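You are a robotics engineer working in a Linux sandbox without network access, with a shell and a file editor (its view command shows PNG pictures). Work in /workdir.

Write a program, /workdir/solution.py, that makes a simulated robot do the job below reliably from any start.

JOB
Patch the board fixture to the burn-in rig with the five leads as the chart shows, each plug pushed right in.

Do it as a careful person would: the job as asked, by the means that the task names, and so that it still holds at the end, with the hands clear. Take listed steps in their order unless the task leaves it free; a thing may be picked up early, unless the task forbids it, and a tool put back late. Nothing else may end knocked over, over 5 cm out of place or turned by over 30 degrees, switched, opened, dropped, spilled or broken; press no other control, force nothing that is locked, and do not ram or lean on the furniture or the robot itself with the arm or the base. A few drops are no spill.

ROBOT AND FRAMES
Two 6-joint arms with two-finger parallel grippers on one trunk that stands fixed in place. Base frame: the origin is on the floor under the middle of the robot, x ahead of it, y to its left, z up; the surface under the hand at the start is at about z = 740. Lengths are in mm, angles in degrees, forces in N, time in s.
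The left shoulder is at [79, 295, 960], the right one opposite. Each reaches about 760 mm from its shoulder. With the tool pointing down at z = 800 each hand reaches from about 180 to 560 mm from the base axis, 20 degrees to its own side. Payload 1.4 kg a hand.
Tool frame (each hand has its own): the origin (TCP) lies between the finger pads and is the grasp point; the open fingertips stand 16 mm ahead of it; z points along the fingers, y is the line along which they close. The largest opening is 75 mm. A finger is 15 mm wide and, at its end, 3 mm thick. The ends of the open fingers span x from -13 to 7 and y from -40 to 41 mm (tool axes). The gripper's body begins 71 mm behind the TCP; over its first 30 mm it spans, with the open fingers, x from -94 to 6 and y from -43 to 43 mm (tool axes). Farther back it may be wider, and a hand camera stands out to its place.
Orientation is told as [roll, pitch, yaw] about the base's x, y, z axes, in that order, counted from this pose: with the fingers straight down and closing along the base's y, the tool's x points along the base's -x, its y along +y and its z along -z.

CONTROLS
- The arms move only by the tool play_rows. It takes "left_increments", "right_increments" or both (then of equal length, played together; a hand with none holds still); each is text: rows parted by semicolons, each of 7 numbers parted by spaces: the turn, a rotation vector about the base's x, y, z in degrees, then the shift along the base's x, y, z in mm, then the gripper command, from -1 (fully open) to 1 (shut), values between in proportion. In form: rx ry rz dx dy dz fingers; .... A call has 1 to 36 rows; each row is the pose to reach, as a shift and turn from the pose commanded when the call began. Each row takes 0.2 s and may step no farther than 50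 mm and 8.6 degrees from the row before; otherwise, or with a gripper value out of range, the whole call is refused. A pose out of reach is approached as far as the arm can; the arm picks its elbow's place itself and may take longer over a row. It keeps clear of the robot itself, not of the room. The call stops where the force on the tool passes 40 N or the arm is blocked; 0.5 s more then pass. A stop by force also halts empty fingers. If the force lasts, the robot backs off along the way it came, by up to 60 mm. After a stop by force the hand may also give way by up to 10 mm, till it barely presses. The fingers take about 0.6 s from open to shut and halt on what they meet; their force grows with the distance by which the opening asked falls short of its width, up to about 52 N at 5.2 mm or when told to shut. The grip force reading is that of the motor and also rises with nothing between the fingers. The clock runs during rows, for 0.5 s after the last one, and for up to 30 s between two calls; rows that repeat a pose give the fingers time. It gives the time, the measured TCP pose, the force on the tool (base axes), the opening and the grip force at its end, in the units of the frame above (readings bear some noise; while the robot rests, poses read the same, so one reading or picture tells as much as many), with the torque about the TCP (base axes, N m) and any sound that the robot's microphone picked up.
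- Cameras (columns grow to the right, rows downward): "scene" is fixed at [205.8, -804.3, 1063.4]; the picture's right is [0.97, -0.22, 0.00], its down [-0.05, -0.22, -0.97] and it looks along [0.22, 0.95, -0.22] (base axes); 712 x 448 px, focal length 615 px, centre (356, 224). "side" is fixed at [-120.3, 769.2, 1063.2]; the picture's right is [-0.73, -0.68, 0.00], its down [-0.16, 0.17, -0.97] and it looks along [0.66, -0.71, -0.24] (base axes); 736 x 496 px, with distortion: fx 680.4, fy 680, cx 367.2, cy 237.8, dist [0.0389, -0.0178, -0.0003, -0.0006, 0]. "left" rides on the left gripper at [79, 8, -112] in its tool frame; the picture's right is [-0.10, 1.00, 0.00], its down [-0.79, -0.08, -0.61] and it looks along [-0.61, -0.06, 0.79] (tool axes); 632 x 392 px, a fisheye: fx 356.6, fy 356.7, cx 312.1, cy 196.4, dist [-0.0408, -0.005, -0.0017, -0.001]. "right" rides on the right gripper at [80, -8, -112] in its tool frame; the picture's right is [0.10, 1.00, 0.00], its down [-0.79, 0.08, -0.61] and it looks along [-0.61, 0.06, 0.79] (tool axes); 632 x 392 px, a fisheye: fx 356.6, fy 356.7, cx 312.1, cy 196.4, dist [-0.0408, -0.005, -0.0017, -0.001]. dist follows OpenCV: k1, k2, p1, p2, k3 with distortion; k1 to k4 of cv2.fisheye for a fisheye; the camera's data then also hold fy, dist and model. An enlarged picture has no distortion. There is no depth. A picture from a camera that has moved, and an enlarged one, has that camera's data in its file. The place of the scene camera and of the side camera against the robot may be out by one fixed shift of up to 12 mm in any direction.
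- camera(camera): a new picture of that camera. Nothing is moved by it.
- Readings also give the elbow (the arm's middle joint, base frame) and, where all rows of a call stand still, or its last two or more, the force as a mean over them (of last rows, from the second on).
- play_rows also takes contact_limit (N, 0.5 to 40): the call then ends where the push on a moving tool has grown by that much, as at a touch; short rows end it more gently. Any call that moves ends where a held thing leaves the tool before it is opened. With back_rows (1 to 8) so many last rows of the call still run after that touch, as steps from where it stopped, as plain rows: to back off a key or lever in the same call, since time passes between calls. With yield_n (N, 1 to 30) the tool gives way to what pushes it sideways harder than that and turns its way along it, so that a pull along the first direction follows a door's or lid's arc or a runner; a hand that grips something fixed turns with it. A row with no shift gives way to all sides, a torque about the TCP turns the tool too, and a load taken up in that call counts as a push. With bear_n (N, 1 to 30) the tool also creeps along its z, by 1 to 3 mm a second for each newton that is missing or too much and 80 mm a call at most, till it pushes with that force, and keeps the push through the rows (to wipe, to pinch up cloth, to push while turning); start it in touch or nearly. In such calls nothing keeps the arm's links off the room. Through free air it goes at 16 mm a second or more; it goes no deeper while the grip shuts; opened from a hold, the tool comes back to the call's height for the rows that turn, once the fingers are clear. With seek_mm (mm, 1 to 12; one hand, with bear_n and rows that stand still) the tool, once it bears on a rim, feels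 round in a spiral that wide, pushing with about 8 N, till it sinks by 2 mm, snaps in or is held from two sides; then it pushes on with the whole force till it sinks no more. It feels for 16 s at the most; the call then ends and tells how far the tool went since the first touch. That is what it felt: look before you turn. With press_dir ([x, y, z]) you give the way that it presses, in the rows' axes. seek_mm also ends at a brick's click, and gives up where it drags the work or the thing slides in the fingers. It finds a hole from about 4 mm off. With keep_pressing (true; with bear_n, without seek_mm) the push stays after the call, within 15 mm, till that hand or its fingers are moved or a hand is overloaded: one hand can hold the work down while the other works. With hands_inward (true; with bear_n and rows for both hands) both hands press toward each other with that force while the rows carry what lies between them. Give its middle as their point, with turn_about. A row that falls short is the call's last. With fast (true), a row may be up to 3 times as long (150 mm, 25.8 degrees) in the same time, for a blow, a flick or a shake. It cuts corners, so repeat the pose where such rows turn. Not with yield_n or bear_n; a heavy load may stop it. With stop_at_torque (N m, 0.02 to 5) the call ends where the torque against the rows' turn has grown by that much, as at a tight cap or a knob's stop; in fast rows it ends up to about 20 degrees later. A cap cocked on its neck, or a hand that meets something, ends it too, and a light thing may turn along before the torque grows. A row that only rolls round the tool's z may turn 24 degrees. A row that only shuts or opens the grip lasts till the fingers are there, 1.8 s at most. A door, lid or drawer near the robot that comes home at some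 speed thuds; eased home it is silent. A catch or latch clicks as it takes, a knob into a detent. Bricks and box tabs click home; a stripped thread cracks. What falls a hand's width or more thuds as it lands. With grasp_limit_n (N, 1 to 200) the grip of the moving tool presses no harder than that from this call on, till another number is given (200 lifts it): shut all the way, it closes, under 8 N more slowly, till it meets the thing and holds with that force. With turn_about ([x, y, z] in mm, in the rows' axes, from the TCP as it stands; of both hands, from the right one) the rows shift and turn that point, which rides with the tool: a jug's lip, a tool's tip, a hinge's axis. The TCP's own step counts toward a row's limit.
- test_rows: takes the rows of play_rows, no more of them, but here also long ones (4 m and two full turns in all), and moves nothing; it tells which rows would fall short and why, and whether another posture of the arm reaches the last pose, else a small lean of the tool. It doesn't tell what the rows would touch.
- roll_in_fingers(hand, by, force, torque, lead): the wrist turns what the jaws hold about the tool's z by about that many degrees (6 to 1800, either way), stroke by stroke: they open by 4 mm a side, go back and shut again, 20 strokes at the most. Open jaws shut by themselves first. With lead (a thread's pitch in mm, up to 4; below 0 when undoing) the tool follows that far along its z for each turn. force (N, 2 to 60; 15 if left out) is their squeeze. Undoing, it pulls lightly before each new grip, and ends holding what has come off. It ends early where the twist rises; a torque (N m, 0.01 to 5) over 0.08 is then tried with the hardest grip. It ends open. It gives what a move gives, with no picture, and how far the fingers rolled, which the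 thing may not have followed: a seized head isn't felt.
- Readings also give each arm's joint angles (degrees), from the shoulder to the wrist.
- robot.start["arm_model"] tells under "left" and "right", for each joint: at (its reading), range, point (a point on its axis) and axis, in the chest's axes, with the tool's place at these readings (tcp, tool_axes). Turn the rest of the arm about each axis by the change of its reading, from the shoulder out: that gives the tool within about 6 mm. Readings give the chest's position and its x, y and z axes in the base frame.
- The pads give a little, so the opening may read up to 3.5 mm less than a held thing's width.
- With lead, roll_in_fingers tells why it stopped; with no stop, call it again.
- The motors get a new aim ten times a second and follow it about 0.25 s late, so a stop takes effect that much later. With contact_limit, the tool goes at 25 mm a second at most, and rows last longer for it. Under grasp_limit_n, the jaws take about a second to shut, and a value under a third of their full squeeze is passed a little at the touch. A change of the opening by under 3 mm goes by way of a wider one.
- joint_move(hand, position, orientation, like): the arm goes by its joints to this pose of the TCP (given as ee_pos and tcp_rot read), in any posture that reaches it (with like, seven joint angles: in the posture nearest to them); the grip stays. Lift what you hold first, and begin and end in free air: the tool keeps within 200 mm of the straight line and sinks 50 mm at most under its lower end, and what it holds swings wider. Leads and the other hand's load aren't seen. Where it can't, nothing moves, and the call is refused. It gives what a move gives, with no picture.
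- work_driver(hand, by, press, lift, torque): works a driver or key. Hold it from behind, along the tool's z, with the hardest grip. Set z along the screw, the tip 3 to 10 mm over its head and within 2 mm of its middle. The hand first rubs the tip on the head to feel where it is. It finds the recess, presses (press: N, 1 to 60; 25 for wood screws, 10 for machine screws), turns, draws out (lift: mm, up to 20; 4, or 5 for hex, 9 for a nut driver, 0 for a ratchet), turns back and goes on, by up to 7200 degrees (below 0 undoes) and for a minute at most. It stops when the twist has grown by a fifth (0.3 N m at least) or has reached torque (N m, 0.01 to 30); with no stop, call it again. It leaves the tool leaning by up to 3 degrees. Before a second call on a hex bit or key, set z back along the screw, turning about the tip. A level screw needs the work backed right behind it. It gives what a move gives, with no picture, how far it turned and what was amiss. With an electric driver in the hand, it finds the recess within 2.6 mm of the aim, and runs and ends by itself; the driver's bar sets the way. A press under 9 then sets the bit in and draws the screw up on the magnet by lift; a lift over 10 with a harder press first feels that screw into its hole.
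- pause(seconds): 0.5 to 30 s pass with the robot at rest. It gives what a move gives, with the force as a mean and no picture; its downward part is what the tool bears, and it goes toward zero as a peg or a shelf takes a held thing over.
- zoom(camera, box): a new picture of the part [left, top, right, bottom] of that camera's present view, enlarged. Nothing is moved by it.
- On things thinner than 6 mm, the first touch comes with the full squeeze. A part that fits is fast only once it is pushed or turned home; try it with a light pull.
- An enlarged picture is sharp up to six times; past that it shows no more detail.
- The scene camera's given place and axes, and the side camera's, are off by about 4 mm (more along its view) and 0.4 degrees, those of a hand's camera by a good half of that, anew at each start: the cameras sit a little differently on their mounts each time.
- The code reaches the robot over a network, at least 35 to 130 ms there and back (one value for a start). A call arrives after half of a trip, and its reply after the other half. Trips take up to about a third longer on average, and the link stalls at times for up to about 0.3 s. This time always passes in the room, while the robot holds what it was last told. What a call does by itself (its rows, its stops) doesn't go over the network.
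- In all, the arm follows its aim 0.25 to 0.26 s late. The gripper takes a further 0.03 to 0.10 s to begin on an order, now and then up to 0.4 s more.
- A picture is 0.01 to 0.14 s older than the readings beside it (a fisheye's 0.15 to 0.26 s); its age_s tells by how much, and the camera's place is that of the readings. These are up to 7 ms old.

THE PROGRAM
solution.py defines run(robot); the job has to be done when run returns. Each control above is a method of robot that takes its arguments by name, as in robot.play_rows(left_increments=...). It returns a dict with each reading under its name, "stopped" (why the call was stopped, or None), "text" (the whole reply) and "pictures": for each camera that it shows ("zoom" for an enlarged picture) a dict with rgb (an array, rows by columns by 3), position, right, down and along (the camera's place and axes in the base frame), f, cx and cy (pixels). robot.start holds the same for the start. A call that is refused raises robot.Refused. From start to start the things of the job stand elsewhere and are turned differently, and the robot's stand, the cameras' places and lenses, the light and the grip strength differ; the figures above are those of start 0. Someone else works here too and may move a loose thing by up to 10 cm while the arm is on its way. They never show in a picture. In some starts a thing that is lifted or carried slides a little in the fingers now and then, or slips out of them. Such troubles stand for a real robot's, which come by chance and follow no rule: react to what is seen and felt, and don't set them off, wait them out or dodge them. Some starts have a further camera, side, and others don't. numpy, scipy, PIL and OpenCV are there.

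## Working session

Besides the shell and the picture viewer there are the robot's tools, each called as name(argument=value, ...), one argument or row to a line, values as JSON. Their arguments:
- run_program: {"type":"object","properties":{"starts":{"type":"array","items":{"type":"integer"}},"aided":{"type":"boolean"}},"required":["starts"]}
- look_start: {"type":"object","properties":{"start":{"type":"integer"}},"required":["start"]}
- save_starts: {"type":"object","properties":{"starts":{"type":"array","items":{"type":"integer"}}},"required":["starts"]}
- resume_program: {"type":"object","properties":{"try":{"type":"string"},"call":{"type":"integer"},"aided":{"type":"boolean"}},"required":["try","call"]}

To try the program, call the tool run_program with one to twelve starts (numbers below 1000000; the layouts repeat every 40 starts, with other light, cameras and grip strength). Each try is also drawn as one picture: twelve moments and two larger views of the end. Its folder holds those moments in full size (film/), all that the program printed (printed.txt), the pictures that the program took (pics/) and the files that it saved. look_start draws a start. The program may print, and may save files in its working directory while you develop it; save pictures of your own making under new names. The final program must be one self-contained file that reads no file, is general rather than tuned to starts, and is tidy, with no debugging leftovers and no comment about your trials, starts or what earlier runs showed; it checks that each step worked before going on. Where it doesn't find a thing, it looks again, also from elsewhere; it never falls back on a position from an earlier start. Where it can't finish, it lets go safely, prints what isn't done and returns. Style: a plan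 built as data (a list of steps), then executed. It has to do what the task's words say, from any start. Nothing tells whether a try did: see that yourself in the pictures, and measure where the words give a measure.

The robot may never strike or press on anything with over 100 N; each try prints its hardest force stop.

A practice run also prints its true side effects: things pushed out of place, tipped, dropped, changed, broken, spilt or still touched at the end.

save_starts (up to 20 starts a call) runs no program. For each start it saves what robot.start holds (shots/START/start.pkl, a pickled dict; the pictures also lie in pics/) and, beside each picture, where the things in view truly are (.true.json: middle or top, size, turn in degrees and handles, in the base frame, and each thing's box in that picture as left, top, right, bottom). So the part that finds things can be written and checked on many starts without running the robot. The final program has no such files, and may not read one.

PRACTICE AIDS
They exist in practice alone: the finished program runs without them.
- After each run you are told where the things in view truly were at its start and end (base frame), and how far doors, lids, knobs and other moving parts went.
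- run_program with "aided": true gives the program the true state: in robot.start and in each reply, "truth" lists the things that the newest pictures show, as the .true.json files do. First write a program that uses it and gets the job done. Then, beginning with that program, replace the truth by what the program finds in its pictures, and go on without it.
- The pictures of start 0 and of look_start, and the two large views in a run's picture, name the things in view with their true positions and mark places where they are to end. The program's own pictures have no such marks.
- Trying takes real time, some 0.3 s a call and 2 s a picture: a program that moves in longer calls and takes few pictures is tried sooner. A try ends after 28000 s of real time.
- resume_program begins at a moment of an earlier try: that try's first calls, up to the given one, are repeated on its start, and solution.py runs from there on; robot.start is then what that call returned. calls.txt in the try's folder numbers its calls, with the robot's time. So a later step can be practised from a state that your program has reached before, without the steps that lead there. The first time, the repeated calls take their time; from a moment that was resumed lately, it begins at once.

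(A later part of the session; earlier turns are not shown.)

```bash
cd /workdir; wc -l src/*.py; ls runs | tail -8; grep -n "" runs/044_start49/notes.txt | sed -n 1,400p | cut -c1-220 | awk 'NR>60' | head -220
```

```text
  153 src/a_geom.py
  285 src/b_arm.py
  200 src/c_board.py
  147 src/d_site.py
  124 src/e_plug.py
   67 src/f_chart.py
   68 src/g_search.py
  171 src/h_insert.py
  533 src/i_job.py
   29 src/j_run.py
 1777 total
042_start15
043_start8
044_start15
044_start40
044_start43
044_start47
044_start49
044_start8
61: 172  standing 6 [347.   43.1 896.5] [-1.4 -1.3  0.1] tilt [ 2.4 -0.7] sh0.94 sc0.76 T:bla [-2.  -1.1 -2.5] t2
62: 174  standing 4 [347.2  42.3 896.1] [ 0.2 -0.7 -0.4] tilt [ 2.2 -1.1] sh0.91 sc0.81 T:bla [-2.2 -0.3 -2.1] t2
63: 176  held right 10.8 [-2.1  0.  15.1] a55 s0 r0 from [-2.3 -2.9 14.7] a55 s-0 r-0 sh0.93 sc0.73
64: 176 CONNECT_RIG black
65: 178  standing 16 [ 376.6   75.5 1028.2] [ 5.1 -3.7  4. ] tilt [ 2.6 -1.2] sh0.98 sc0.89 T:bla [-8.6  3.5 -2.2] t2
66: 178  side left [-0.5 -0.5 18.6] a56 s-1 r-0 seen [53.] sh0.98 sc0.89 pin [-0.4 -0.6] T:bla [-3.5 -0.2  1.7] t2
67: 179  standing 16 [ 367.8  -86.5 1010.6] [ 0.9  1.  -4. ] tilt [-1.5  0.5] sh0.93 sc0.83 T:bla [-2.8  2.5  2.4] t2
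68: 179  side right [-2.1  0.  15.1] a55 s0 r0 seen [54.7] sh0.93 sc0.83 pin [-1.2 -0.7] T:bla [-1.8  3.5 -1.6] t2
69: 182   tip [-3.3 -0.1 11.5] tr0.77 ps0.80 [-2.   0.1 15.1] a55 s0 r0 F [-1.   0.1 -1.2] T:bla [-3.4  1.5 25.9] t2
70: 184   tip [-2.4 -0.1 -0.6] tr0.70 ps0.89 [-2.2  0.1 15.3] a55 s0 r0 F [-1.2  0.7  3. ] T:bla [-3.4  1.5 13.9] t1
71: 186   tip [ 1.5  0.2 -3.3] tr0.72 ps0.76 [-1.9  0.1 15. ] a55 s-0 r-0 F [-3.8  0.9  1.7] T:bla [-0.4  4.5 10.9] t2
72: 188   tip [ 1.   0.1 -9.8] tr0.64 ps0.87 [-1.9  0.1 14.9] a55 s-0 r-0 F [-2.7  0.6  8.3] T:bla [-1.4  4.5  3.9] t1
73: 189   STOP None [('heard', 'snap')]
74: 192   tip [ -0.2  -0.3 -14.3] tr0.67 ps0.90 [-0.9  0.  14.1] a55 s-0 r-0 F [-3.3  0.5  4.7] T:bla [-1.4  4.5 -0.1] t1
75: 197 CONNECT_FIXTURE black
76: 200   tip [ 1.8 -0.7 14.2] tr0.76 ps0.78 [-0.9 -0.1 18.9] a56 s-0 r-0 F [-0.7  0.2  0.3] T:bla [ 0.2  0.  28.9] t2
77: 202   tip [-2.9  0.  -0.9] tr0.77 ps0.84 [-0.1 -0.1 18. ] a56 s-0 r-0 F [-0.   0.9  1.9] T:bla [-2.8  3.  13.9] t2
78: 204   tip [-1.8  0.1 -3.5] tr0.74 ps0.80 [-0.  -0.  17.8] a56 s-0 r0 F [-3.6  0.5  2.5] T:bla [-0.8  2.  11.9] t1
79: 206   tip [-1.3 -0.1 -9.8] tr0.76 ps0.93 [-0.2 -0.1 18.1] a56 s-0 r0 F [-2.8  0.9  8.2] T:bla [-1.8  2.   4.9] t2
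80: 207   STOP None [('heard', 'snap')]
81: 210   tip [ -1.    0.1 -14.3] tr0.57 ps0.87 [ 0.4 -0.  17.8] a56 s-0 r0 F [-0.4 -0.1  3.3] T:bla [-1.8  2.   0.9] t2
82: 215 FETCH blue
83: 218  lying 14 [457.3 125.8 736.9] -93 dip0 q1.54 sh0.78 sc0.76 T:blu [-5.3  0.2  9.1] t90
84: 219  lying 14 [412.4 128.1 741.3] -93 dip-0 q1.54 sh0.76 sc0.78 T:blu [-4.4 -1.1  4.7] t90
85: 219  grasp left [412.4 128.1 741.3] (55.0, 0)
86: 222  lying 14 [455.3 126.6 735.5] -93 dip-0 q1.54 sh0.76 sc0.78 T:blu [-3.3 -0.6 10.5] t90
87: 223  lying 14 [410.5 128.9 736. ] -92 dip-0 q1.58 sh0.82 sc0.76 T:blu [-2.5 -1.9 10. ] t90
88: 223  grasp left [410.5 128.9 736. ] (55.0, 0)
89: 226  lying 22 [408.8 127.2 737.5] -92 dip0 q1.50 sh0.73 sc0.76 T:blu [-0.8 -0.2  8.5] t90
90: 228  lying 7 [409.3 127.7 741.1] -92 dip-0 q1.66 sh0.86 sc0.80 T:blu [-1.3 -0.7  4.9] t90
91: 231  held left 10.8 [-0.  -0.5 15. ] a56 s-2 r-0 from [-2.4  1.  15. ] a55 s-0 r-0 sh0.64 sc0.76
92: 233 SHARE blue
93: 233 HANG
94: 236  twist left 39
95: 239  standing 40 [354.   66.2 883.5] [-0.6  8.2 -3.4] tilt [1.3 0.8] sh0.95 sc0.77 T:blu [-2.  -8.2  5.5] t3
96: 242  standing 40 [360.5  63.8 890.4] [5.9 5.8 3.5] tilt [0.3 2.1] sh0.77 sc0.75 T:blu [-8.5 -5.8 -1.4] t3
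97: 242  take yaw 55 tilt 3 az 70
98: 244  standing 16 [356.5  58.8 890.9] [0.8 0.8 2.1] tilt [1.2 3.5] sh0.89 sc0.75 T:blu [-4.5 -0.8 -1.9] t3
99: 246  standing 6 [355.8  59.5 890.5] [-0.7  0.7 -0.5] tilt [1.  3.3] sh0.90 sc0.83 T:blu [-3.8 -1.5 -1.5] t3
100: 248  standing 4 [354.8  59.1 890.4] [-1.  -0.3 -0.1] tilt [1.1 3.4] sh0.89 sc0.83 T:blu [-2.8 -1.1 -1.4] t3
101: 250  held right 11.2 [-0.8  0.  15.1] a55 s-0 r2 from [-0.3  0.5 14.3] a55 s-0 r-0 sh0.95 sc0.78
102: 250 CONNECT_RIG blue
103: 252  standing 16 [ 377.2   72.2 1023. ] [6.6 4.8 0.5] tilt [-0.8 -1. ] sh0.95 sc0.89 T:blu [-11.2  -6.2   1. ] t1
104: 252  side left [-0.  -0.5 15. ] a56 s-2 r-0 seen [54.1] sh0.95 sc0.89 pin [-1.8  0.3] T:blu [-4.5 -1.5  1.6] t1
105: 253  standing 16 [ 370.2  -97.6 1010.8] [ 2.6  1.9 -3.3] tilt [-1.6 -0.7] sh0.98 sc0.86 T:blu [-4.2  1.6  2.2] t2
106: 253  side right [-0.8  0.  15.1] a55 s-0 r2 seen [55.7] sh0.98 sc0.86 pin [-0.9 -0.8] T:blu [-1.6  3.6 -1.1] t2
107: 254 ## Plug the blue lead into the rig: the left hand lost its plug
108: 254 RECOVER
109: 258   STOP stopped in row 6 (right hand): the arm was blocked; the commanded pose is now the measured one []
110: 258 FETCH blue
111: 258 SHARE blue
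112: 258 HANG
113: 259   STOP stopped in row 18 (right hand): the force on the tool passed its limit at 40 N (the readings are from after the stop); the commanded pose is now the measured one []
114: 259 ## Take the plugs of the blue lead in both hands: stopped in row 18 (right hand): the force on the tool passed its limit at 40 N (the readings are from after the stop); the commanded pose is now the measured one
115: 259 RECOVER
116: 261 FETCH blue
117: 261 SHARE blue
118: 261 HANG
119: 263  twist right 141
120: 264   STOP None [('right hand out of reach, approached as far as the arm can', 'row 26 (row 26: joint 4 at its end (1 is at the shoulder); short by 2.0 mm and 4.0 degrees)')]
121: 264 ## Take the plugs of the blue lead in both hands: right hand out of reach, approached as far as the arm can
122: 264 RECOVER
123: 266   STOP stopped in row 5 (left hand): the arm was blocked; the commanded pose is now the measured one []
124: 267 FETCH blue
125: 267 SHARE blue
126: 267 HANG
127: 269  twist right 141
128: 273  standing 40 [329.  -76.7 902.9] [-31.6 -10.6   5.5] tilt [12.2 -2.7] sh0.70 sc0.58 T:blu [5.  2.7 3.1] t30
129: 276  standing 40 [366.2 -53.7 900.7] [ 5.5 12.4  3.3] tilt [28.7 21.2] sh0.90 sc0.66 T:blu [-4.2  3.7  1.3] t38
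130: 279  standing 40 [363.7 -49.1 898.8] [ 3.  17.1  1.4] tilt [23.3 29.3] sh0.94 sc0.70 T:blu [-1.7 -0.9  2.2] t38
131: 280  take yaw -55 tilt 38 az 48
132: 282  standing 16 [363.8 -49.2 900.1] [-0.9  2.6  0.4] tilt [23.7 27.5] sh0.91 sc0.78 T:blu [-0.8 -0.8 -0.1] t38
133: 284  standing 6 [363.1 -50.  899.8] [-0.7 -0.8 -0.3] tilt [24.3 26.8] sh0.92 sc0.77 T:blu [-0.1 -1.  -0.8] t38
134: 286  standing 4 [370.6 -54.2 899.4] [ 7.5 -4.2 -0.4] tilt [23.3 27.5] sh0.81 sc0.57 T:blu [-0.6 -0.8 -0.4] t38
135: 288 ## Take the plugs of the blue lead in both hands: the fingers missed the plug
136: 288 RECOVER
137: 300 FETCH blue
138: 305  lying 14 [ 418.8 -104.2  773.7] 149 dip-0 q1.19 sh0.65 sc0.64 T:blu [-0.8  3.2  4.3] t89
139: 305  grasp right [ 418.8 -104.2  773.7] (90, 0)
140: 308  lying 14 None None sh0.24 sc0.53 T:blu [-45.4  55.9  29.7] t89
141: 309  lying 14 [ 417.1 -103.8  776. ] 150 dip0 q1.30 sh0.71 sc0.59 T:blu [0.9 2.8 2. ] t89
142: 310  lying 14 [ 417.1 -103.8  775.9] 150 dip0 q1.36 sh0.72 sc0.64 T:blu [0.9 2.8 2.1] t89
143: 310  grasp right [ 417.1 -103.8  776. ] (90, 0)
144: 313  lying 22 [ 415.1 -103.7  777.2] 150 dip0 q1.06 sh0.63 sc0.51 T:blu [2.9 2.7 0.8] t89
145: 315  lying 7 [ 414.7 -101.9  774.3] 151 dip0 q1.27 sh0.63 sc0.64 T:blu [2.3 1.9 3.7] t90
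146: 318  held right 10.8 [ 3.9 -0.  11.3] a91 s-1 r1 from [ 3.9 -5.  11.3] a91 s-1 r1 sh0.44 sc0.41
147: 319  tow [ 414.7 -101.9  774.3] 151 -> [ 260.  -300.   743.3] 150
148: 320   STOP stopped in row 22 (right hand): the force on the tool passed its limit at 44 N (the readings are from after the stop); the commanded pose is now the measured one []
149: 320 ## Pick up the blue lead: stopped in row 22 (right hand): the force on the tool passed its limit at 44 N (the readings are from after the stop); the commanded pose is now the measured one
150: 320 RECOVER
151: 323 FETCH blue
152: 323 SHARE blue
153: 323 HANG
154: 324   STOP stopped in row 5 (right hand): the force on the tool passed its limit at 52 N (the readings are from after the stop); the commanded pose is now the measured one []
155: 324 ## Take the plugs of the blue lead in both hands: stopped in row 5 (right hand): the force on the tool passed its limit at 52 N (the readings are from after the stop); the commanded pose is now the measured one
156: 324 RECOVER
157: 326 FETCH blue
158: 326 SHARE blue
159: 326 HANG
160: 327   STOP None [('heard', 'pop')]
161: 328   STOP None [('heard', 'pop')]
162: 332  standing 40 [358.4 -92.  898.2] [ -2.8 -21.7  -0.2] tilt [17.4 36.4] sh0.81 sc0.66 T:bla [ 1.6 -3.   1.8] t15
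163: 335  standing 40 [358.3 -88.4 900.4] [ -2.9 -18.1   1.9] tilt [ 17.3 -10.4] sh0.84 sc0.60 T:bla [ 2.7 -4.6 -0.4] t15
164: 335  take yaw -55 tilt 15 az -19
165: 337  standing 16 [361.4 -93.  900.5] [ 2.6 -3.7  1.1] tilt [14.2 -5.2] sh0.96 sc0.82 T:bla [ 0.6  1.  -0.5] t15
166: 339  standing 6 [361.4 -91.4 900.7] [0.  1.5 0.2] tilt [14.2 -5. ] sh1.00 sc0.86 T:bla [ 0.6  0.4 -1.7] t15
167: 341  standing 4 [362.1 -91.  900.8] [0.7 0.4 0.1] tilt [14.5 -5.1] sh0.94 sc0.87 T:bla [-0.1 -0.  -1.8] t15
168: 343  held left 15.5 [ 0.3 -0.1 14.1] a55 s0 r32 from [ 0.2  0.2 14.3] a55 s0 r-0 sh0.95 sc0.82
169: 343 HANG
170: 347   STOP None [('heard', 'thud, thud, thud')]
171: 348  twist left 39
172: 351  standing 40 [345.3  64.2 872. ] [ -6.4   7.  -13.7] tilt [-14.5  -3.3] sh0.63 sc0.69 T:bla [ -0.3 -17.2  10. ] t16
173: 354  standing 40 [351.6  50.3 883.5] [-0.1 -6.9 -2.2] tilt [-13.5   8. ] sh0.85 sc0.75 T:bla [-6.6 -3.3 -1.5] t16
174: 354  take yaw 63 tilt 16 az 156
175: 356  standing 16 [351.3  50.9 880.9] [ 3.   4.1 -0.4] tilt [-14.6   6.9] sh0.77 sc0.78 T:bla [-6.3 -3.9  1.1] t16
176: 358  standing 6 [349.1  47.9 882.1] [-2.1 -3.   1.1] tilt [-14.1   7.9] sh0.71 sc0.78 T:bla [-4.1 -0.9 -0.1] t16
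177: 360  standing 4 [347.4  48.2 882.3] [-1.7  0.3  0.2] tilt [-14.5   7.1] sh0.77 sc0.80 T:bla [-2.4 -1.2 -0.3] t16
178: 362  held right 10.8 [ 3.1  0.4 28.8] a56 s1 r-0 from [ 4.  -1.7 27.3] a56 s1 r-1 sh0.87 sc0.73
179: 362 CONNECT_RIG blue
180: 364  standing 16 [ 371.5   71.4 1017.4] [ 2.4  0.6 -3.1] tilt [-1.9  3. ] sh0.98 sc0.88 T:bla [-7.5 -2.4  5.6] t3
181: 364  side left [ 0.3 -0.1 14.1] a55 s0 r32 seen [56.2] sh0.98 sc0.88 pin [-1.   2.4] T:bla [-5.1 -1.9  2.5] t3
182: 365  standing 16 [ 376.8  -99.8 1013.9] [ 2.8  0.7 -2.7] tilt [-0.1  1.2] sh1.00 sc0.92 T:bla [-4.8  2.8  1.1] t1
183: 365  side right [ 3.1  0.4 28.8] a56 s1 r-0 seen [54.4] sh1.00 sc0.92 pin [-1.1  0.2] T:bla [-2.   3.5 -1.6] t1
184: 368   tip [-5.5 -2.3 24.4] tr0.82 ps0.73 [ 3.1  0.4 28.8] a56 s1 r-0 F [0.3 0.6 0.3] T:bla [-3.5 -2.5 38.9] t2
185: 370   tip [-12.8  -0.4   1.3] tr0.76 ps0.82 [ 3.4  0.4 28.3] a56 s1 r-0 F [ 0.1 -0.2  1.5] T:bla [-9.5 -5.5 15.9] t1
186: 372   tip [-9.2  2.4 -0.5] tr0.75 ps0.91 [ 3.5  0.3 28.1] a56 s1 r-0 F [-1.6  0.7  1.9] T:bla [-8.5 -1.5 13.9] t1
187: 374   tip [-10.5   1.2  -0.4] tr0.74 ps0.87 [ 3.5  0.3 28.2] a56 s1 r-0 F [ 1.7  0.2 -0.5] T:bla [-9.5 -2.5 13.9] t1
188: 376   tip [-1.6 -0.3  2.3] tr0.77 ps0.87 [ 3.4  0.3 28.2] a56 s1 r-0 F [-2.1  0.5  1.1] T:bla [-2.5  1.5 16.9] t1
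189: 378   tip [-10.9  -0.7  -0.6] tr0.73 ps0.93 [ 3.5  0.3 28.2] a56 s1 r-0 F [ 2.1  0.5 -0.3] T:bla [-8.5 -4.5 13.9] t2
190: 380   tip [-3.6 -0.6 -0.5] tr0.76 ps0.89 [ 3.4  0.3 28.3] a56 s1 r-0 F [-1.1  0.1  0.2] T:bla [-2.5  0.5 13.9] t1
191: 382   tip [-13.7  -0.3  -0.5] tr0.73 ps0.80 [ 3.4  0.2 28.2] a56 s0 r-0 F [ 2.1 -0.   0.1] T:bla [-10.5  -6.5  13.9] t1
192: 384   tip [-2.8  0.4 -0.4] tr0.76 ps0.87 [ 3.4  0.2 28.3] a56 s0 r-0 F [-2.2  1.1 -0.4] T:bla [-3.5  2.5 13.9] t1
193: 386   tip [-15.2  -0.6  -0.6] tr0.75 ps0.89 [ 3.3  0.2 28.4] a56 s0 r-0 F [ 2.1 -0.3  0.1] T:bla [-11.5  -7.5  13.9] t2
194: 388   tip [-2.9  0.8 -0.5] tr0.74 ps0.89 [ 3.3  0.2 28.4] a56 s0 r-0 F [-0.7  0.6  1.3] T:bla [-3.5  2.5 13.9] t1
195: 389  RAKE -1
196: 391   tip [ 11.5 -18.5  25.4] tr0.82 ps0.87 [ 3.3  0.2 28.3] a56 s0 r-0 F [-0.2  0.7 -0.3] T:bla [19.5 -1.5 39.9] t2
197: 395   tip [-11.5   2.    2. ] tr0.74 ps0.80 [ 3.4  0.1 28.3] a56 s0 r-0 F [-0.2  0.6  1.1] T:bla [-10.5  -2.5  15.9] t1
198: 397   tip [-6.5  1.  -0.4] tr0.74 ps0.95 [ 3.4  0.2 28.2] a56 s0 r-0 F [-0.7  0.8  1.4] T:bla [-5.5 -0.5 13.9] t1
199: 399   tip [-9.6  0.8 -0.4] tr0.75 ps0.95 [ 3.4  0.1 28.3] a56 s0 r-0 F [ 2.3 -0.5  0.7] T:bla [-8.5 -2.5 13.9] t2
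200: 401   tip [-4.1 -1.   1.2] tr0.74 ps0.91 [ 3.4  0.1 28.2] a56 s-0 r-0 F [-0.7  0.4  0.8] T:bla [-3.5  0.5 15.9] t1
201: 403   tip [-10.3   1.3  -0.5] tr0.72 ps0.91 [ 3.4  0.2 28.2] a56 s-0 r-0 F [ 2.3 -0.3  1.1] T:bla [-9.5 -2.5 13.9] t2
202: 405   tip [-4.4  0.4 -0.4] tr0.72 ps0.87 [ 3.4  0.1 28.2] a56 s-0 r-0 F [-1.8  0.3  1.1] T:bla [-3.5  1.5 13.9] t1
203: 407   tip [-13.3   0.5  -0.4] tr0.75 ps0.78 [ 3.3  0.1 28.4] a56 s-0 r-0 F [ 2.1 -0.4  0.5] T:bla [-10.5  -5.5  13.9] t2
204: 409   tip [-1.6  0.4  1.1] tr0.74 ps0.89 [ 3.4  0.1 28.2] a56 s-0 r-0 F [-0.9  0.1  0.6] T:bla [-2.5  2.5 14.9] t1
205: 411   tip [-15.8  -1.6  -0.5] tr0.72 ps0.85 [ 3.4  0.1 28.3] a56 s-0 r-0 F [ 0.9  0.1 -0.3] T:bla [-11.5  -8.5  13.9] t2
206: 413   tip [-0.5  0.2 -2.2] tr0.73 ps0.89 [ 3.4  0.1 28.2] a56 s-0 r-0 F [-0.8 -0.5 -0.8] T:bla [-0.5  3.5 11.9] t1
207: 415   tip [-2.4  0.4 -3.6] tr0.71 ps0.90 [ 2.9  0.1 28.5] a56 s-0 r-0 F [ 2.6 -1.3  2.8] T:bla [-3.5  2.5 10.9] t7
208: 417   tip [-2.3  0.4 -3.7] tr0.72 ps0.93 [ 2.8  0.1 28.4] a56 s-0 r-0 F [ 0.4 -0.5  1. ] T:bla [-3.5  2.5 10.9] t7
209: 418  RAKE 1
210: 420   tip [ 11.  -16.7  23.6] tr0.80 ps0.87 [ 2.7  0.1 28.7] a56 s-0 r-0 F [-0.6  0.4 -0.3] T:bla [18.5 -0.5 37.9] t6
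211: 424   tip [-10.2   1.    3.3] tr0.74 ps0.85 [ 2.8  0.1 28.5] a56 s-0 r-0 F [-0.6 -0.3  1.3] T:bla [-8.5 -2.5 17.9] t5
212: 426   tip [-6.5  3.8 -0.4] tr0.73 ps0.85 [ 2.8  0.1 28.4] a56 s-0 r-0 F [-2.5 -0.4  1.3] T:bla [-7.5  2.5 13.9] t4
213: 428   tip [-9.7  0.3 -0.5] tr0.72 ps0.84 [ 2.8  0.1 28.5] a56 s-0 r0 F [ 1.9 -0.6 -0.3] T:bla [-7.5 -2.5 13.9] t5
214: 430   tip [-4.6 -1.  -0.2] tr0.73 ps0.87 [ 2.9  0.1 28.3] a56 s-0 r0 F [-1.4  1.1  0.8] T:bla [-2.5  0.5 13.9] t4
215: 432   tip [-11.5  -0.6  -0.5] tr0.75 ps0.85 [ 2.9  0.1 28.1] a56 s-0 r0 F [ 1.5 -0.2  0.1] T:bla [-8.5 -4.5 13.9] t6
216: 434   tip [-3.   0.5 -1.9] tr0.74 ps0.84 [ 2.9  0.  28.2] a56 s-0 r0 F [-2.3  0.7  0.3] T:bla [-2.5  2.5 11.9] t4
217: 436   tip [-13.4  -0.5  -0.4] tr0.74 ps0.80 [ 3.  0. 28.] a56 s-0 r0 F [ 2.2 -0.7  0.7] T:bla [-9.5 -5.5 13.9] t6
218: 438   tip [-3.   0.9 -1.9] tr0.73 ps0.82 [ 2.9  0.  28.3] a56 s-0 r0 F [-2.1  0.3  0.2] T:bla [-2.5  3.5 11.9] t5
219: 440   tip [-14.6  -0.5  -0.6] tr0.73 ps0.80 [ 3.6  0.  27.5] a56 s-0 r0 F [ 1.8 -0.2 -0.2] T:bla [-9.5 -5.5 13.9] t6
220: 442   tip [-2.4  0.6 -2.9] tr0.74 ps0.78 [ 3.  0. 28.] a56 s-0 r0 F [-1.3  1.   0.3] T:bla [-1.5  3.5 10.9] t4
221: 444   tip [-4.8  0.9 -3.4] tr0.72 ps0.90 [ 2.6  0.  27.8] a56 s-1 r0 F [ 2.8 -1.   3. ] T:bla [-4.5  2.5 10.9] t9
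222: 446   tip [-3.6  0.7 -3.7] tr0.71 ps0.90 [ 2.5 -0.  28. ] a56 s-1 r0 F [0.9 0.4 1. ] T:bla [-4.5  1.5 10.9] t10
223: 447 ## Plug the blue lead into the rig: the plug did not go in
224: 447 RECOVER
225: 449 FETCH blue
226: 449 SHARE blue
227: 449 CONNECT_RIG blue
228: 451  standing 16 [ 369.3   57.4 1021.3] [-2.  -9.3 -1.8] tilt [ 0.2 -0.6] sh1.00 sc0.91 T:bla [-4.3  7.6  2.7] t1
229: 451  side left [ 0.3 -0.1 14.1] a55 s0 r32 seen [55.] sh1.00 sc0.91 pin [ 0.3 -0.4] T:bla [-6.3 -1.6  0.8] t1
230: 452  standing 16 [ 388.1  -94.1 1014.5] [ 4.4  1.5 -4.2] tilt [7.  3.9] sh1.00 sc0.93 T:bla [-4.1  1.1  1.5] t7
231: 452  side right [ 2.5 -0.  28. ] a56 s-1 r0 seen [47.7] sh1.00 sc0.93 pin [7.3 3.2] T:bla [ 0.2  2.6 -2.7] t7
232: 455   tip [ 6.2 -2.3 26.7] tr0.87 ps0.82 [ 1.8  0.1 29.1] a48 s-0 r1 F [-0.4 -0.3  0.7] T:bla [ 5.5  6.5 40.9] t1
233: 457   tip [0.6 0.2 6.9] tr0.84 ps0.87 [ 1.6  0.1 29.6] a48 s-0 r0 F [-0.4 -0.   0.6] T:bla [-1.5  3.5 20.9] t0
234: 459   tip [ 1.2  0.2 -2.4] tr0.78 ps0.78 [ 1.6  0.1 29.7] a48 s-0 r2 F [-1.5  0.9 -1.5] T:bla [-0.5  4.5 11.9] t1
235: 461   tip [ 1.  -0.  -8.1] tr0.79 ps0.90 [ 1.7  0.  29.4] a48 s-0 r2 F [ 1.  -1.1  4.1] T:bla [-0.5  4.5  5.9] t1
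236: 463   tip [ 0.9 -0.  -9.4] tr0.80 ps0.90 [ 1.5  0.1 29.5] a48 s-0 r2 F [-0.3  1.3  6.7] T:bla [-0.5  4.5  4.9] t1
237: 464   STOP None [('heard', 'snap')]
238: 465   STOP stopped in row 10 (right hand): the arm was blocked; the commanded pose is now the measured one []
239: 467   tip [  1.5   0.2 -15.4] tr0.75 ps0.43 [ 2.2  0.  30. ] a48 s-0 r1 F [-2.2  0.   4.9] T:bla [-0.5  4.5 -0.1] t1
240: 472 CONNECT_FIXTURE blue
241: 475   tip [ 2.  -2.6 18.7] tr0.78 ps0.98 [ 0.3 -0.1 14. ] a55 s-0 r32 F [-1.2 -0.2 -0.1] T:bla [ 1.1 -1.  33.9] t0
242: 477   tip [-2.5  0.6 -0.2] tr0.76 ps0.84 [ 0.2 -0.1 14.1] a55 s-0 r32 F [-0.8  0.   2. ] T:bla [-1.9  3.  14.9] t1
243: 479   tip [ 2.6 -0.8 -1.1] tr0.77 ps0.91 [-0.1 -0.1 14.4] a55 s-0 r32 F [-2.   0.9  1.5] T:bla [ 2.1 -0.  13.9] t1
244: 481   tip [ 1.  -0.1 -3. ] tr0.74 ps0.91 [ 0.2 -0.1 14.1] a55 s-0 r32 F [ 3.3 -2.3 -0.5] T:bla [ 1.1  2.  11.9] t0
245: 483   tip [ 1.2 -0.  -8.8] tr0.76 ps0.93 [ 0.3 -0.1 13.9] a55 s-0 r32 F [-1.4  0.8  5.6] T:bla [1.1 2.  5.9] t1
246: 485   tip [ 0.4 -0.  -9.8] tr0.77 ps0.97 [ 0.3 -0.1 14. ] a55 s-0 r33 F [-0.5  0.4  9. ] T:bla [1.1 2.  4.9] t1
247: 486   STOP None [('heard', 'snap')]
248: 487   STOP stopped in row 10 (left hand): the arm was blocked; the commanded pose is now the measured one []
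249: 489   tip [ -0.6   0.  -14.6] tr0.69 ps0.80 [ 1.4 -0.1 13.2] a55 s-0 r32 F [-1.4  0.4  2.6] T:bla [1.1 2.  0.9] t0
250: 494 FETCH yellow
251: 497  lying 14 [336.4 101.7 737.7] -93 dip-0 q1.70 sh0.91 sc0.79 T:yel [-3.4 -2.7  8.3] t90
252: 498  lying 14 [380.7  99.  736.9] -93 dip-0 q1.64 sh0.82 sc0.82 T:yel [-3.7 -1.   9.1] t90
253: 498  grasp left [380.7  99.  736.9] (55.0, 0)
254: 501  lying 14 [378.4  99.2 736.5] -93 dip-0 q1.58 sh0.82 sc0.76 T:yel [-1.4 -1.2  9.5] t90
255: 502  lying 14 [334.3 102.5 738.7] -93 dip-0 q1.69 sh0.90 sc0.79 T:yel [-1.3 -3.5  7.3] t90
256: 502  grasp left [378.4  99.2 736.5] (55.0, 0)
257: 505  lying 22 [377.5  98.2 738.4] -93 dip-0 q1.58 sh0.80 sc0.78 T:yel [-0.5 -0.2  7.6] t90
258: 507  lying 7 [377.5  98.8 742.4] -93 dip-0 q1.64 sh0.81 sc0.83 T:yel [-0.5 -0.8  3.6] t90
259: 510  held left 10.8 [-1.3 -0.5 17.4] a55 s-1 r-0 from [-1.6  0.5 14.9] a54 s-1 r-1 sh0.65 sc0.76
260: 512 SHARE yellow
261: 512 HANG
262: 515  twist left 189
263: 519  standing 40 [332.6  40.4 894.9] [-17.4 -22.6   8.6] tilt [1.3 0.1] sh0.87 sc0.80 T:yel [-2.6 -0.4  2.1] t2
264: 522  standing 40 [335.5  44.1 899. ] [-14.6 -18.9  12.7] tilt [ 1.7 -0.7] sh0.96 sc0.70 T:yel [-5.5 -3.1 -3. ] t2
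265: 522  take yaw 55 tilt 2 az -31
266: 524  standing 16 [334.5  43.1 897.8] [1.6 2.6 0.4] tilt [ 1.7 -0.7] sh0.92 sc0.75 T:yel [-3.5 -2.1 -1.8] t2
267: 526  standing 6 [334.5  42.  897.3] [-0.1 -1.1 -0.5] tilt [ 1.2 -1.3] sh0.87 sc0.73 T:yel [-3.5 -1.  -2.3] t2
268: 528  standing 4 [333.8  41.7 896.6] [-0.7 -0.4 -0.7] tilt [ 2.  -0.7] sh0.62 sc0.75 T:yel [-2.8 -0.7 -2.6] t2
269: 530  held right 11.2 [-0.1  0.1 15.1] a55 s1 r-1 from [ 0.2 -1.3 15.2] a55 s-0 r0 sh0.87 sc0.68
270: 530 CONNECT_RIG yellow
271: 532  standing 16 [ 370.6   54.9 1028.5] [ 4.  -1.8  4.5] tilt [1.4 0.4] sh0.98 sc0.88 T:yel [-9.6  3.1 -2.5] t0
272: 532  side left [-1.3 -0.5 17.4] a55 s-1 r-0 seen [54.1] sh0.98 sc0.88 pin [ 0.1 -0.5] T:yel [-5.6  1.3  2.1] t0
273: 533  standing 16 [ 370.2 -111.9 1009.9] [ 1.8 -1.1 -4. ] tilt [-0.1  0.7] sh0.98 sc0.87 T:yel [-3.2  4.9  3.1] t1
274: 533  side right [-0.1  0.1 15.1] a55 s1 r-1 seen [53.7] sh0.98 sc0.87 pin [-0.8  0.1] T:yel [-1.4  3.8 -1. ] t1
275: 536   tip [ 1.2  1.5 16.5] tr0.74 ps0.80 [ 0.1  0.1 14.7] a55 s0 r-1 F [ 0.7 -0.5  0.1] T:yel [ 0.3  5.5 30.9] t0
276: 538   tip [-2.1  1.5 -0.6] tr0.52 ps0.87 [ 0.2  0.1 14.4] a55 s0 r-2 F [-0.9  0.5  1.7] T:yel [-2.7  2.5 13.9] t0
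277: 540   tip [ 1.5  0.3 -3.8] tr0.51 ps0.84 [ 0.2  0.1 14.4] a55 s0 r-2 F [-3.4  1.8  1.7] T:yel [ 1.3  4.5 10.9] t1
278: 542   tip [ 0.7  0.2 -9.6] tr0.52 ps0.97 [ 0.3  0.1 14.3] a55 s0 r-2 F [-2.2  0.2  7.7] T:yel [0.3 4.5 4.9] t1
279: 543   STOP None [('heard', 'snap')]
280: 546   tip [ -0.5  -0.3 -14.3] tr0.59 ps0.87 [ 1.1  0.  13.9] a55 s0 r-2 F [-1.9  0.7  3.6] T:yel [ 0.3  4.5 -0.1] t0
```

```bash
cd /workdir; cat src/i_job.py | sed -n 1,290p
```

```text
# ---------------------------------------------------------------- the steps of the job

# Views, for the left hand: yaw, dip, distance, the target's pixels aside and above, and roll.
PANEL_VIEWS = ((0, 58, 390, 140, 55, -70), (10, 56, 310, -120, 45, 55), (30, 48, 400, 0, 100, 0),
               (0, 58, 310, 120, 45, -65), (5, 50, 330, 0, 95, 0), (-25, 50, 320, 0, 95, -20),
               (45, 48, 320, -110, 95, 0), (15, 38, 320, 110, 95, 0))
CHART_VIEWS = ((-15, 30, 500, 140, 75, -30), (-30, 20, 500, -170, 15, 30))
# Places of the left hand from which it searches the table: x, y, z, yaw and slant.
SEARCH_PLACES = ((380, 150, 1000, 90, -20), (400, 250, 1000, 90, -20), (260, 200, 1000, 0, 0),
                 (380, 400, 1000, -90, -20), (400, 100, 990, -90, -10), (520, 400, 970, -90, -20))
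# Ways to take a lying plug, with their costs: the pin's angle to the fingers and the hand's lean to the side.
GRIPS = {(angle, lean): cost + (lean / 14) ** 2 for lean in range(-24, 25, 8)
         for angle, cost in ((SLANT, 0), (75, 2), (90, 2.2), (105, 2.6), (-90, 3), (-70, 3.4), (-110, 3.4))}
# Where a plug may be laid anew: x, y and its heading.
SPOTS = list(itertools.product(range(260, 461, 40), range(-400, 401, 50), range(45, 316, 15)))
TAUT = 345.0    # from the bend of the cable at one plug to the middle of the other
HANGING_SEARCHES = ((range(-8, 9, 4), (0,)), (range(-52, 53, 4), (-54, -38, -20, 0, 20, 38, 54)))


class Lead:
    """A line of the chart and how far the work on it has got."""

    def __init__(self, colour, rig_socket, fixture_socket):
        self.colour, self.sockets = colour, {"rig": rig_socket, "fixture": fixture_socket}
        self.seated = set()

    def open_ends(self):
        return [end for end in self.sockets if end not in self.seated]


class Job:
    """The steps. Each one does what is still missing of it, so any can be repeated after a trouble."""

    def __init__(self, robot):
        self.body = Body(robot)
        self.bench, self.arms = Bench(self.body), self.body.arms
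        self.panels = {"rig": self.bench.rig, "fixture": self.bench.fixture}
        self.leads, self.hands = [], {}
        self.views = []     # the wide views of the table since the last search began
        self.missed = []    # the tool's poses at the grasps that have failed since the last good one
        # For each hand, a lying plug and a grip that it is known to reach.
        self.places = {arm: (lying([400, arm.side * 320, TABLE + Plug.HALF], -90 * arm.side), (SLANT, 0))
                       for arm in self.arms}

    def holders(self):
        return [arm for arm in self.arms if arm.plug]

    @staticmethod
    def parked(*arms):
        return {arm: Pose([230, arm.side * 370, 1030], slanted(0, 30)) for arm in arms}

    def park(self, *arms):
        self.body.travel(self.parked(*arms))

    def visit(self, arm, pose):
        """Takes the hand to a pose for a look, if it is within reach."""
        within = arm.room(pose) > 3
        if within:
            self.body.travel({arm: pose})
        return within

    # ---- getting to know the bench

    def survey(self):
        """Find the sockets"""
        body, bench = self.body, self.bench
        if self.hands:
            return
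        for arm in self.arms:
            arm.opening = WIDE_OPEN
        self.park(*self.arms)
        for arm in self.arms:
            set_mount(arm, body.look(arm))
            arm.opening = 0
        for arm in self.arms * 2:
            if bench.count(arm) < 5:
                for yaw, *view in PANEL_VIEWS:
                    area = bench.corners(10 if bench.count(arm) > 1 else 30) if bench.fixture.pose else None
                    middle = np.array([490, 15, FIXTURE_TOP]) if area is None else area.mean(0)
                    if self.visit(arm, viewpoint(arm, middle, heading(middle - arm.points[0]) + arm.side * yaw, *view)):
                        bench.sight(arm, body.look(arm, area))
                self.park(arm)
        if min(map(bench.count, self.arms)) < 2:
            raise Trouble("the fixture and the rig were not found")
        self.hands = dict(zip(self.panels, sorted(self.arms, key=lambda a: -a.side * bench.fixture.pose.p[1])))

    def read(self):
        """Read the chart"""
        fixture = self.bench.fixture.pose
        if self.leads:
            return
        for shift, arm in itertools.product((0, 80, -80), self.arms):
            middle = fixture.out([CHART_FOOT + 80, shift, 85])
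            for yaw, *view in CHART_VIEWS:
                if self.visit(arm, viewpoint(arm, middle, heading(fixture.R[:, 0]) + arm.side * yaw, *view)):
                    reading = read_chart(self.body.look(arm), *self.bench.panels)
                    if reading:
                        lines, self.bench.chart = reading
                        # The hand at the rig works toward itself, so that no plug stands under it.
                        lines.sort(key=lambda line: self.hands["rig"].side * line[1])
                        self.leads = [Lead(*line) for line in lines]
                        return self.park(arm)
            self.park(arm)
        raise Trouble("the chart could not be read")

    # ---- picking a lead up

    def sight_lying(self, arm, plug, colour, reach, ends=(0,)):
        """A close look at a lying plug: its pose and how clear it is, or None if none of that colour is there."""
        view, fits = self.body.look(arm, plug.out(np.outer([-30 - reach, 30 + reach], UP))), []
        for dips, rolls in (((0,), (0,)), ((-26, -13, 0, 13, 26), (0, 30, 60))):
            poses = [view.pose.inverse() @ Pose(plug.p, rot((end + turn) * UP) @ plug.R @ rot([dip, 0, 0]) @ rot(roll * UP))
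                     for end, turn, dip, roll in itertools.product(ends, range(-9, 10, 3), dips, rolls)]
            poses = [Pose(pose.p + depth * unit(pose.p), pose.R) for pose in poses for depth in (0, -reach, reach)]
            pose, share, score = best_fit(view, poses, reach, (5, 5, 5, 1, 3, 1 + max(rolls) / 10))
            pin = view.pose.R @ pose.R[:, 2] * [1, 1, len(dips) > 1 or abs(plug.R[2, 2]) > 0.01]
            found = Pose(view.pose.out(pose.p), plug_axes(pin, UP))
            if share > 0.4 and share + score > 1 and plug_colour(view, view.pose.inverse() @ found) == colour:
                fits.append((found, share + score - 0.1 * (len(dips) > 1)))
                if share + score > 1.25:
                    break
        return max(fits, key=lambda fit: fit[1], default=None)

    def plugs_in_sight(self, arm, colour, known=None):
        """Up to two plugs of this colour; with a known one, only those near it."""
        self.views.append(self.body.look(arm))
        guesses = plug_guesses(self.views[-1], colour, self.bench, known and known.p)[:5] + [known]
        plugs = (self.sight_lying(arm, lying(guess.p, heading(guess.R[:, 2])), colour, 14, (0, 180))
                 for guess in guesses if guess)
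        return list(itertools.islice(filter(None, plugs), 2))

    def search(self, colour):
        """Looks from one place after another till a plug of this colour is seen that can be taken."""
        self.views = []
        for (x, y, z, yaw, slant), arm in itertools.product(SEARCH_PLACES, self.arms):
            arm.opening = 0
            self.body.travel({arm: Pose([x, arm.side * y, z], slanted(arm.side * yaw, slant)),
                              **self.parked(self.body.other(arm))})
            choice = self.choose_grasp(self.plugs_in_sight(arm, colour), self.arms)
            if choice:
                if choice[0] is not arm:
                    self.park(arm)
                return choice
        raise Trouble(f"no {colour} plug was found within reach")

    def choose_grasp(self, plugs, arms):
        """The handiest way to take one of the plugs, as (arm, plug, grip); None if there is none."""
        options = []
        for arm, (plug, clearness), (grip, cost) in itertools.product(arms, plugs, GRIPS.items()):
            tool, room = self.over(plug, grip, 0), self.room_at(arm, plug, grip)
            cost += 8 * max(1.3 - clearness, 0) + sum(1.5 * (norm(tool.p - miss.p) < 25) + (tool.distance(miss) < 60)
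                                                      for miss in self.missed)
            if room > 6:
                options.append((cost - min(room, 18) / 12 - arm.side * plug.p[1] / 2000, len(options), arm, plug, grip))
        return min(options)[2:] if options else None

    def room_at(self, arm, plug, grip):
        """The room that the joints have left at a grasp; 0 if the hand would touch the boxes or the chart."""
        tool, bench = self.over(plug, grip, 0), self.bench
        points = tool.out(HAND_POINTS) + (max(bench.height(plug.p) + Plug.HALF, plug.p[2] - 6) - plug.p[2]) * UP
        if (points[:, 2] - bench.height(points, 12)).min() < 8 or bench.in_chart(points, 24).any():
            return 0
        return min(arm.room(tool), arm.room(self.over(plug, grip, 60)))

    @staticmethod
    def over(plug, grip, height):
        """The tool's pose this high over the grasp of a lying plug, such that the fingers don't hide the plug."""
        (angle, lean), pin = grip, plug.R[:, 2]
        up = rot(lean * pin) @ UP
        back = min(0.9 * height, 55) if 0 < angle < 80 and height > 30 else 0
        return grasp(plug, np.sign(angle) * np.cross(pin, up), angle).moved(height * up - back * pin)

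    def hover(self, arm, plug, grip):
        """Takes the hand high over a grasp, keeping the plug in view where the wrist cannot turn so far."""
        tool = self.over(plug, grip, 120)
        seen = tool.into(plug.p)
        for _ in range(4):
            axes = arm.true_tool(arm.roughly(tool) + arm.droop).R
            tool = Pose(plug.p - axes @ seen, axes)
        self.body.travel({arm: tool.moved(max(940 - tool.p[2], 0) * UP)}, {arm: tool})

    def pick(self, colour):
        """Finds a plug of this colour, grips it and lifts it a little. Gives the arm."""
        body, (arm, plug, grip) = self.body, self.search(colour)
        arm.opening = 0
        try:
            for _ in range(3):
                self.hover(arm, plug, grip)
                before = self.over(plug, grip, 0)
                choice = self.choose_grasp(self.plugs_in_sight(arm, colour, plug), [arm])
                if not choice:
                    raise Trouble(f"the {colour} plug is no longer there")
                _, plug, grip = choice
                if before.distance(self.over(plug, grip, 0)) < 100:
                    break
            arm.opening = 30
            body.travel({arm: self.over(plug, grip, 75)})
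            plug = self.descend(arm, plug, grip, colour)
            body.creep(arm, self.over(plug, grip, -3))
            self.close_on(arm, arm.pose.inverse() @ plug)
        except Trouble:
            self.missed.append(self.over(plug, grip, 0))
            raise
        self.missed, self.places[arm] = [], (plug, grip)
        body.move(arm, self.over(plug, grip, 30), step=12)
        return arm

    def handier_place(self, arm, plug, grip):
        """A bare spot to which the hand can tow its plug pin first, and where a hand can take it with the right grip."""
        bench, height = self.bench, plug.p[2] + TABLE - self.bench.height(plug.p)
        places = [lying([x, y, height], yaw) for x, y, yaw in SPOTS]
        costs = 25 * clutter(self.views, np.array([place.p for place in places]))
        costs += [norm(unrot(place.R @ plug.R.T)) / 40 + norm(place.out(-50 * UP) - plug.p) / 80 for place in places]
        for place in (places[k] for k in np.argsort(costs) if costs[k] < 11):
            way = [plug.toward(place, share).out(np.outer([-30, 30], UP)) for share in (0.7, 0.85, 1)]
            sprung = [Pose(place.p, rot(turn * UP) @ place.R) for turn in (0, -18, 18)]
            if (bench.height(np.vstack(way), 25).max() == TABLE
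                    and any(all(self.room_at(taker, pose, (SLANT, 0)) > 8 for pose in sprung) for taker in self.arms)
                    and all(self.room_at(arm, plug.toward(place, share), grip) > 4 for share in (1, 0.7, 0.35))):
                return place
        return None

    def lay_handier(self, arm):
        """Lays a plug that could only be gripped askew so that it can be gripped well, if there is a way."""
        plug, grip = self.places[arm]
        place = self.handier_place(arm, plug, grip)
        if place:
            self.body.move(arm, self.over(place, grip, 30), self.over(place, grip, 4), step=12)
            self.release(arm)

    def descend(self, arm, plug, grip, colour):
        """Brings the fingers just over a lying plug, following it if it is shifted meanwhile. Gives its pose."""
        for _ in range(3):
            self.body.move(arm, self.over(plug, grip, 45), step=15, settle=True)
            sight = self.sight_lying(arm, plug, colour, 22)
            if not sight:
                raise Trouble(f"the {colour} plug is no longer there")
            plug = sight[0]
            self.body.move(arm, self.over(plug, grip, 20), step=8, settle=True)
            sight = self.sight_lying(arm, plug, colour, 7)
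            if sight:
                return sight[0]
        return plug

    def close_on(self, arm, plug):
        """Grips the plug that lies at about this pose in the tool, and sees how it is held."""
        self.body.fingers(arm, 0)
        if not NARROWEST_HOLD < arm.width < 17:
            self.body.fingers(arm, 30)
            raise Trouble("the fingers missed the plug")
        view = self.body.look(arm, (arm.pose @ plug).out(np.outer([-38, 38], UP)))
        fits = (find_in_hand(arm, view, plug, reach) for reach in (6, 14))
        arm.plug = next((pose for pose, share, score in fits if share + score > 0.95), Pose(plug.p * [1, 0, 1], plug.R))

    def take_standing(self, arm, plug, looks, parts=None):
        """Closes in on a free plug from its x side, with a look before each move, and grips it."""
        for back, above, reach in looks:
            self.body.move(arm, self.before(plug, back, above), step=15, settle=True)
            found, eye = self.sight_standing(arm, plug, reach, [((-4, 0, 4), (0,))], parts)
            plug = Pose(found.p, plug_axes(seen_axis(plug.R[:, 2], [(found, eye)]), plug.R[:, 1]))
        self.close_on(arm, arm.pose.inverse() @ plug)

    @staticmethod
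    def before(plug, back, above):
        return plug @ Pose([back, 0, -above]) @ held_pose(SLANT).inverse()

    def sight_standing(self, arm, plug, reach, searches, parts=None):
        """A close look at a free plug: its pose, and the place of the camera.

        The searches, as turns in the picture and out of it, are tried till one gives a clear match.
        """
        view = self.body.look(arm, plug.out(np.outer([-32 - reach, 32 + reach], UP)))
        guess, fits = view.pose.inverse() @ plug, []
        ray, aside = unit(guess.p), unit(np.cross(guess.p, guess.R[:, 2]))
        for turns, dips in searches:
            poses = [Pose(guess.p + depth * min(0.7 * reach, 16) * ray,
                          rot(turn * ray) @ rot(dip * aside) @ guess.R @ rot([0, 0, roll]))
                     for turn, dip, depth, roll in itertools.product(turns, dips, (-1, 0, 1), (0, 30, 60))]
            fits.append(best_fit(view, poses, reach, (5, 5, 5, 2, 2, 10), parts))
            pose, share, score = max(fits, key=lambda fit: fit[1] + fit[2])
            if share + score > 1.4:
                break
        if share + score < 0.95 + reach / 150:
            raise Trouble("the plug is not where it should be")
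        return view.pose @ pose, view.pose.p

    def fetch(self, lead):
        """Pick up the {} lead"""
        if not lead.seated:
            for last in (False, False, True):
```

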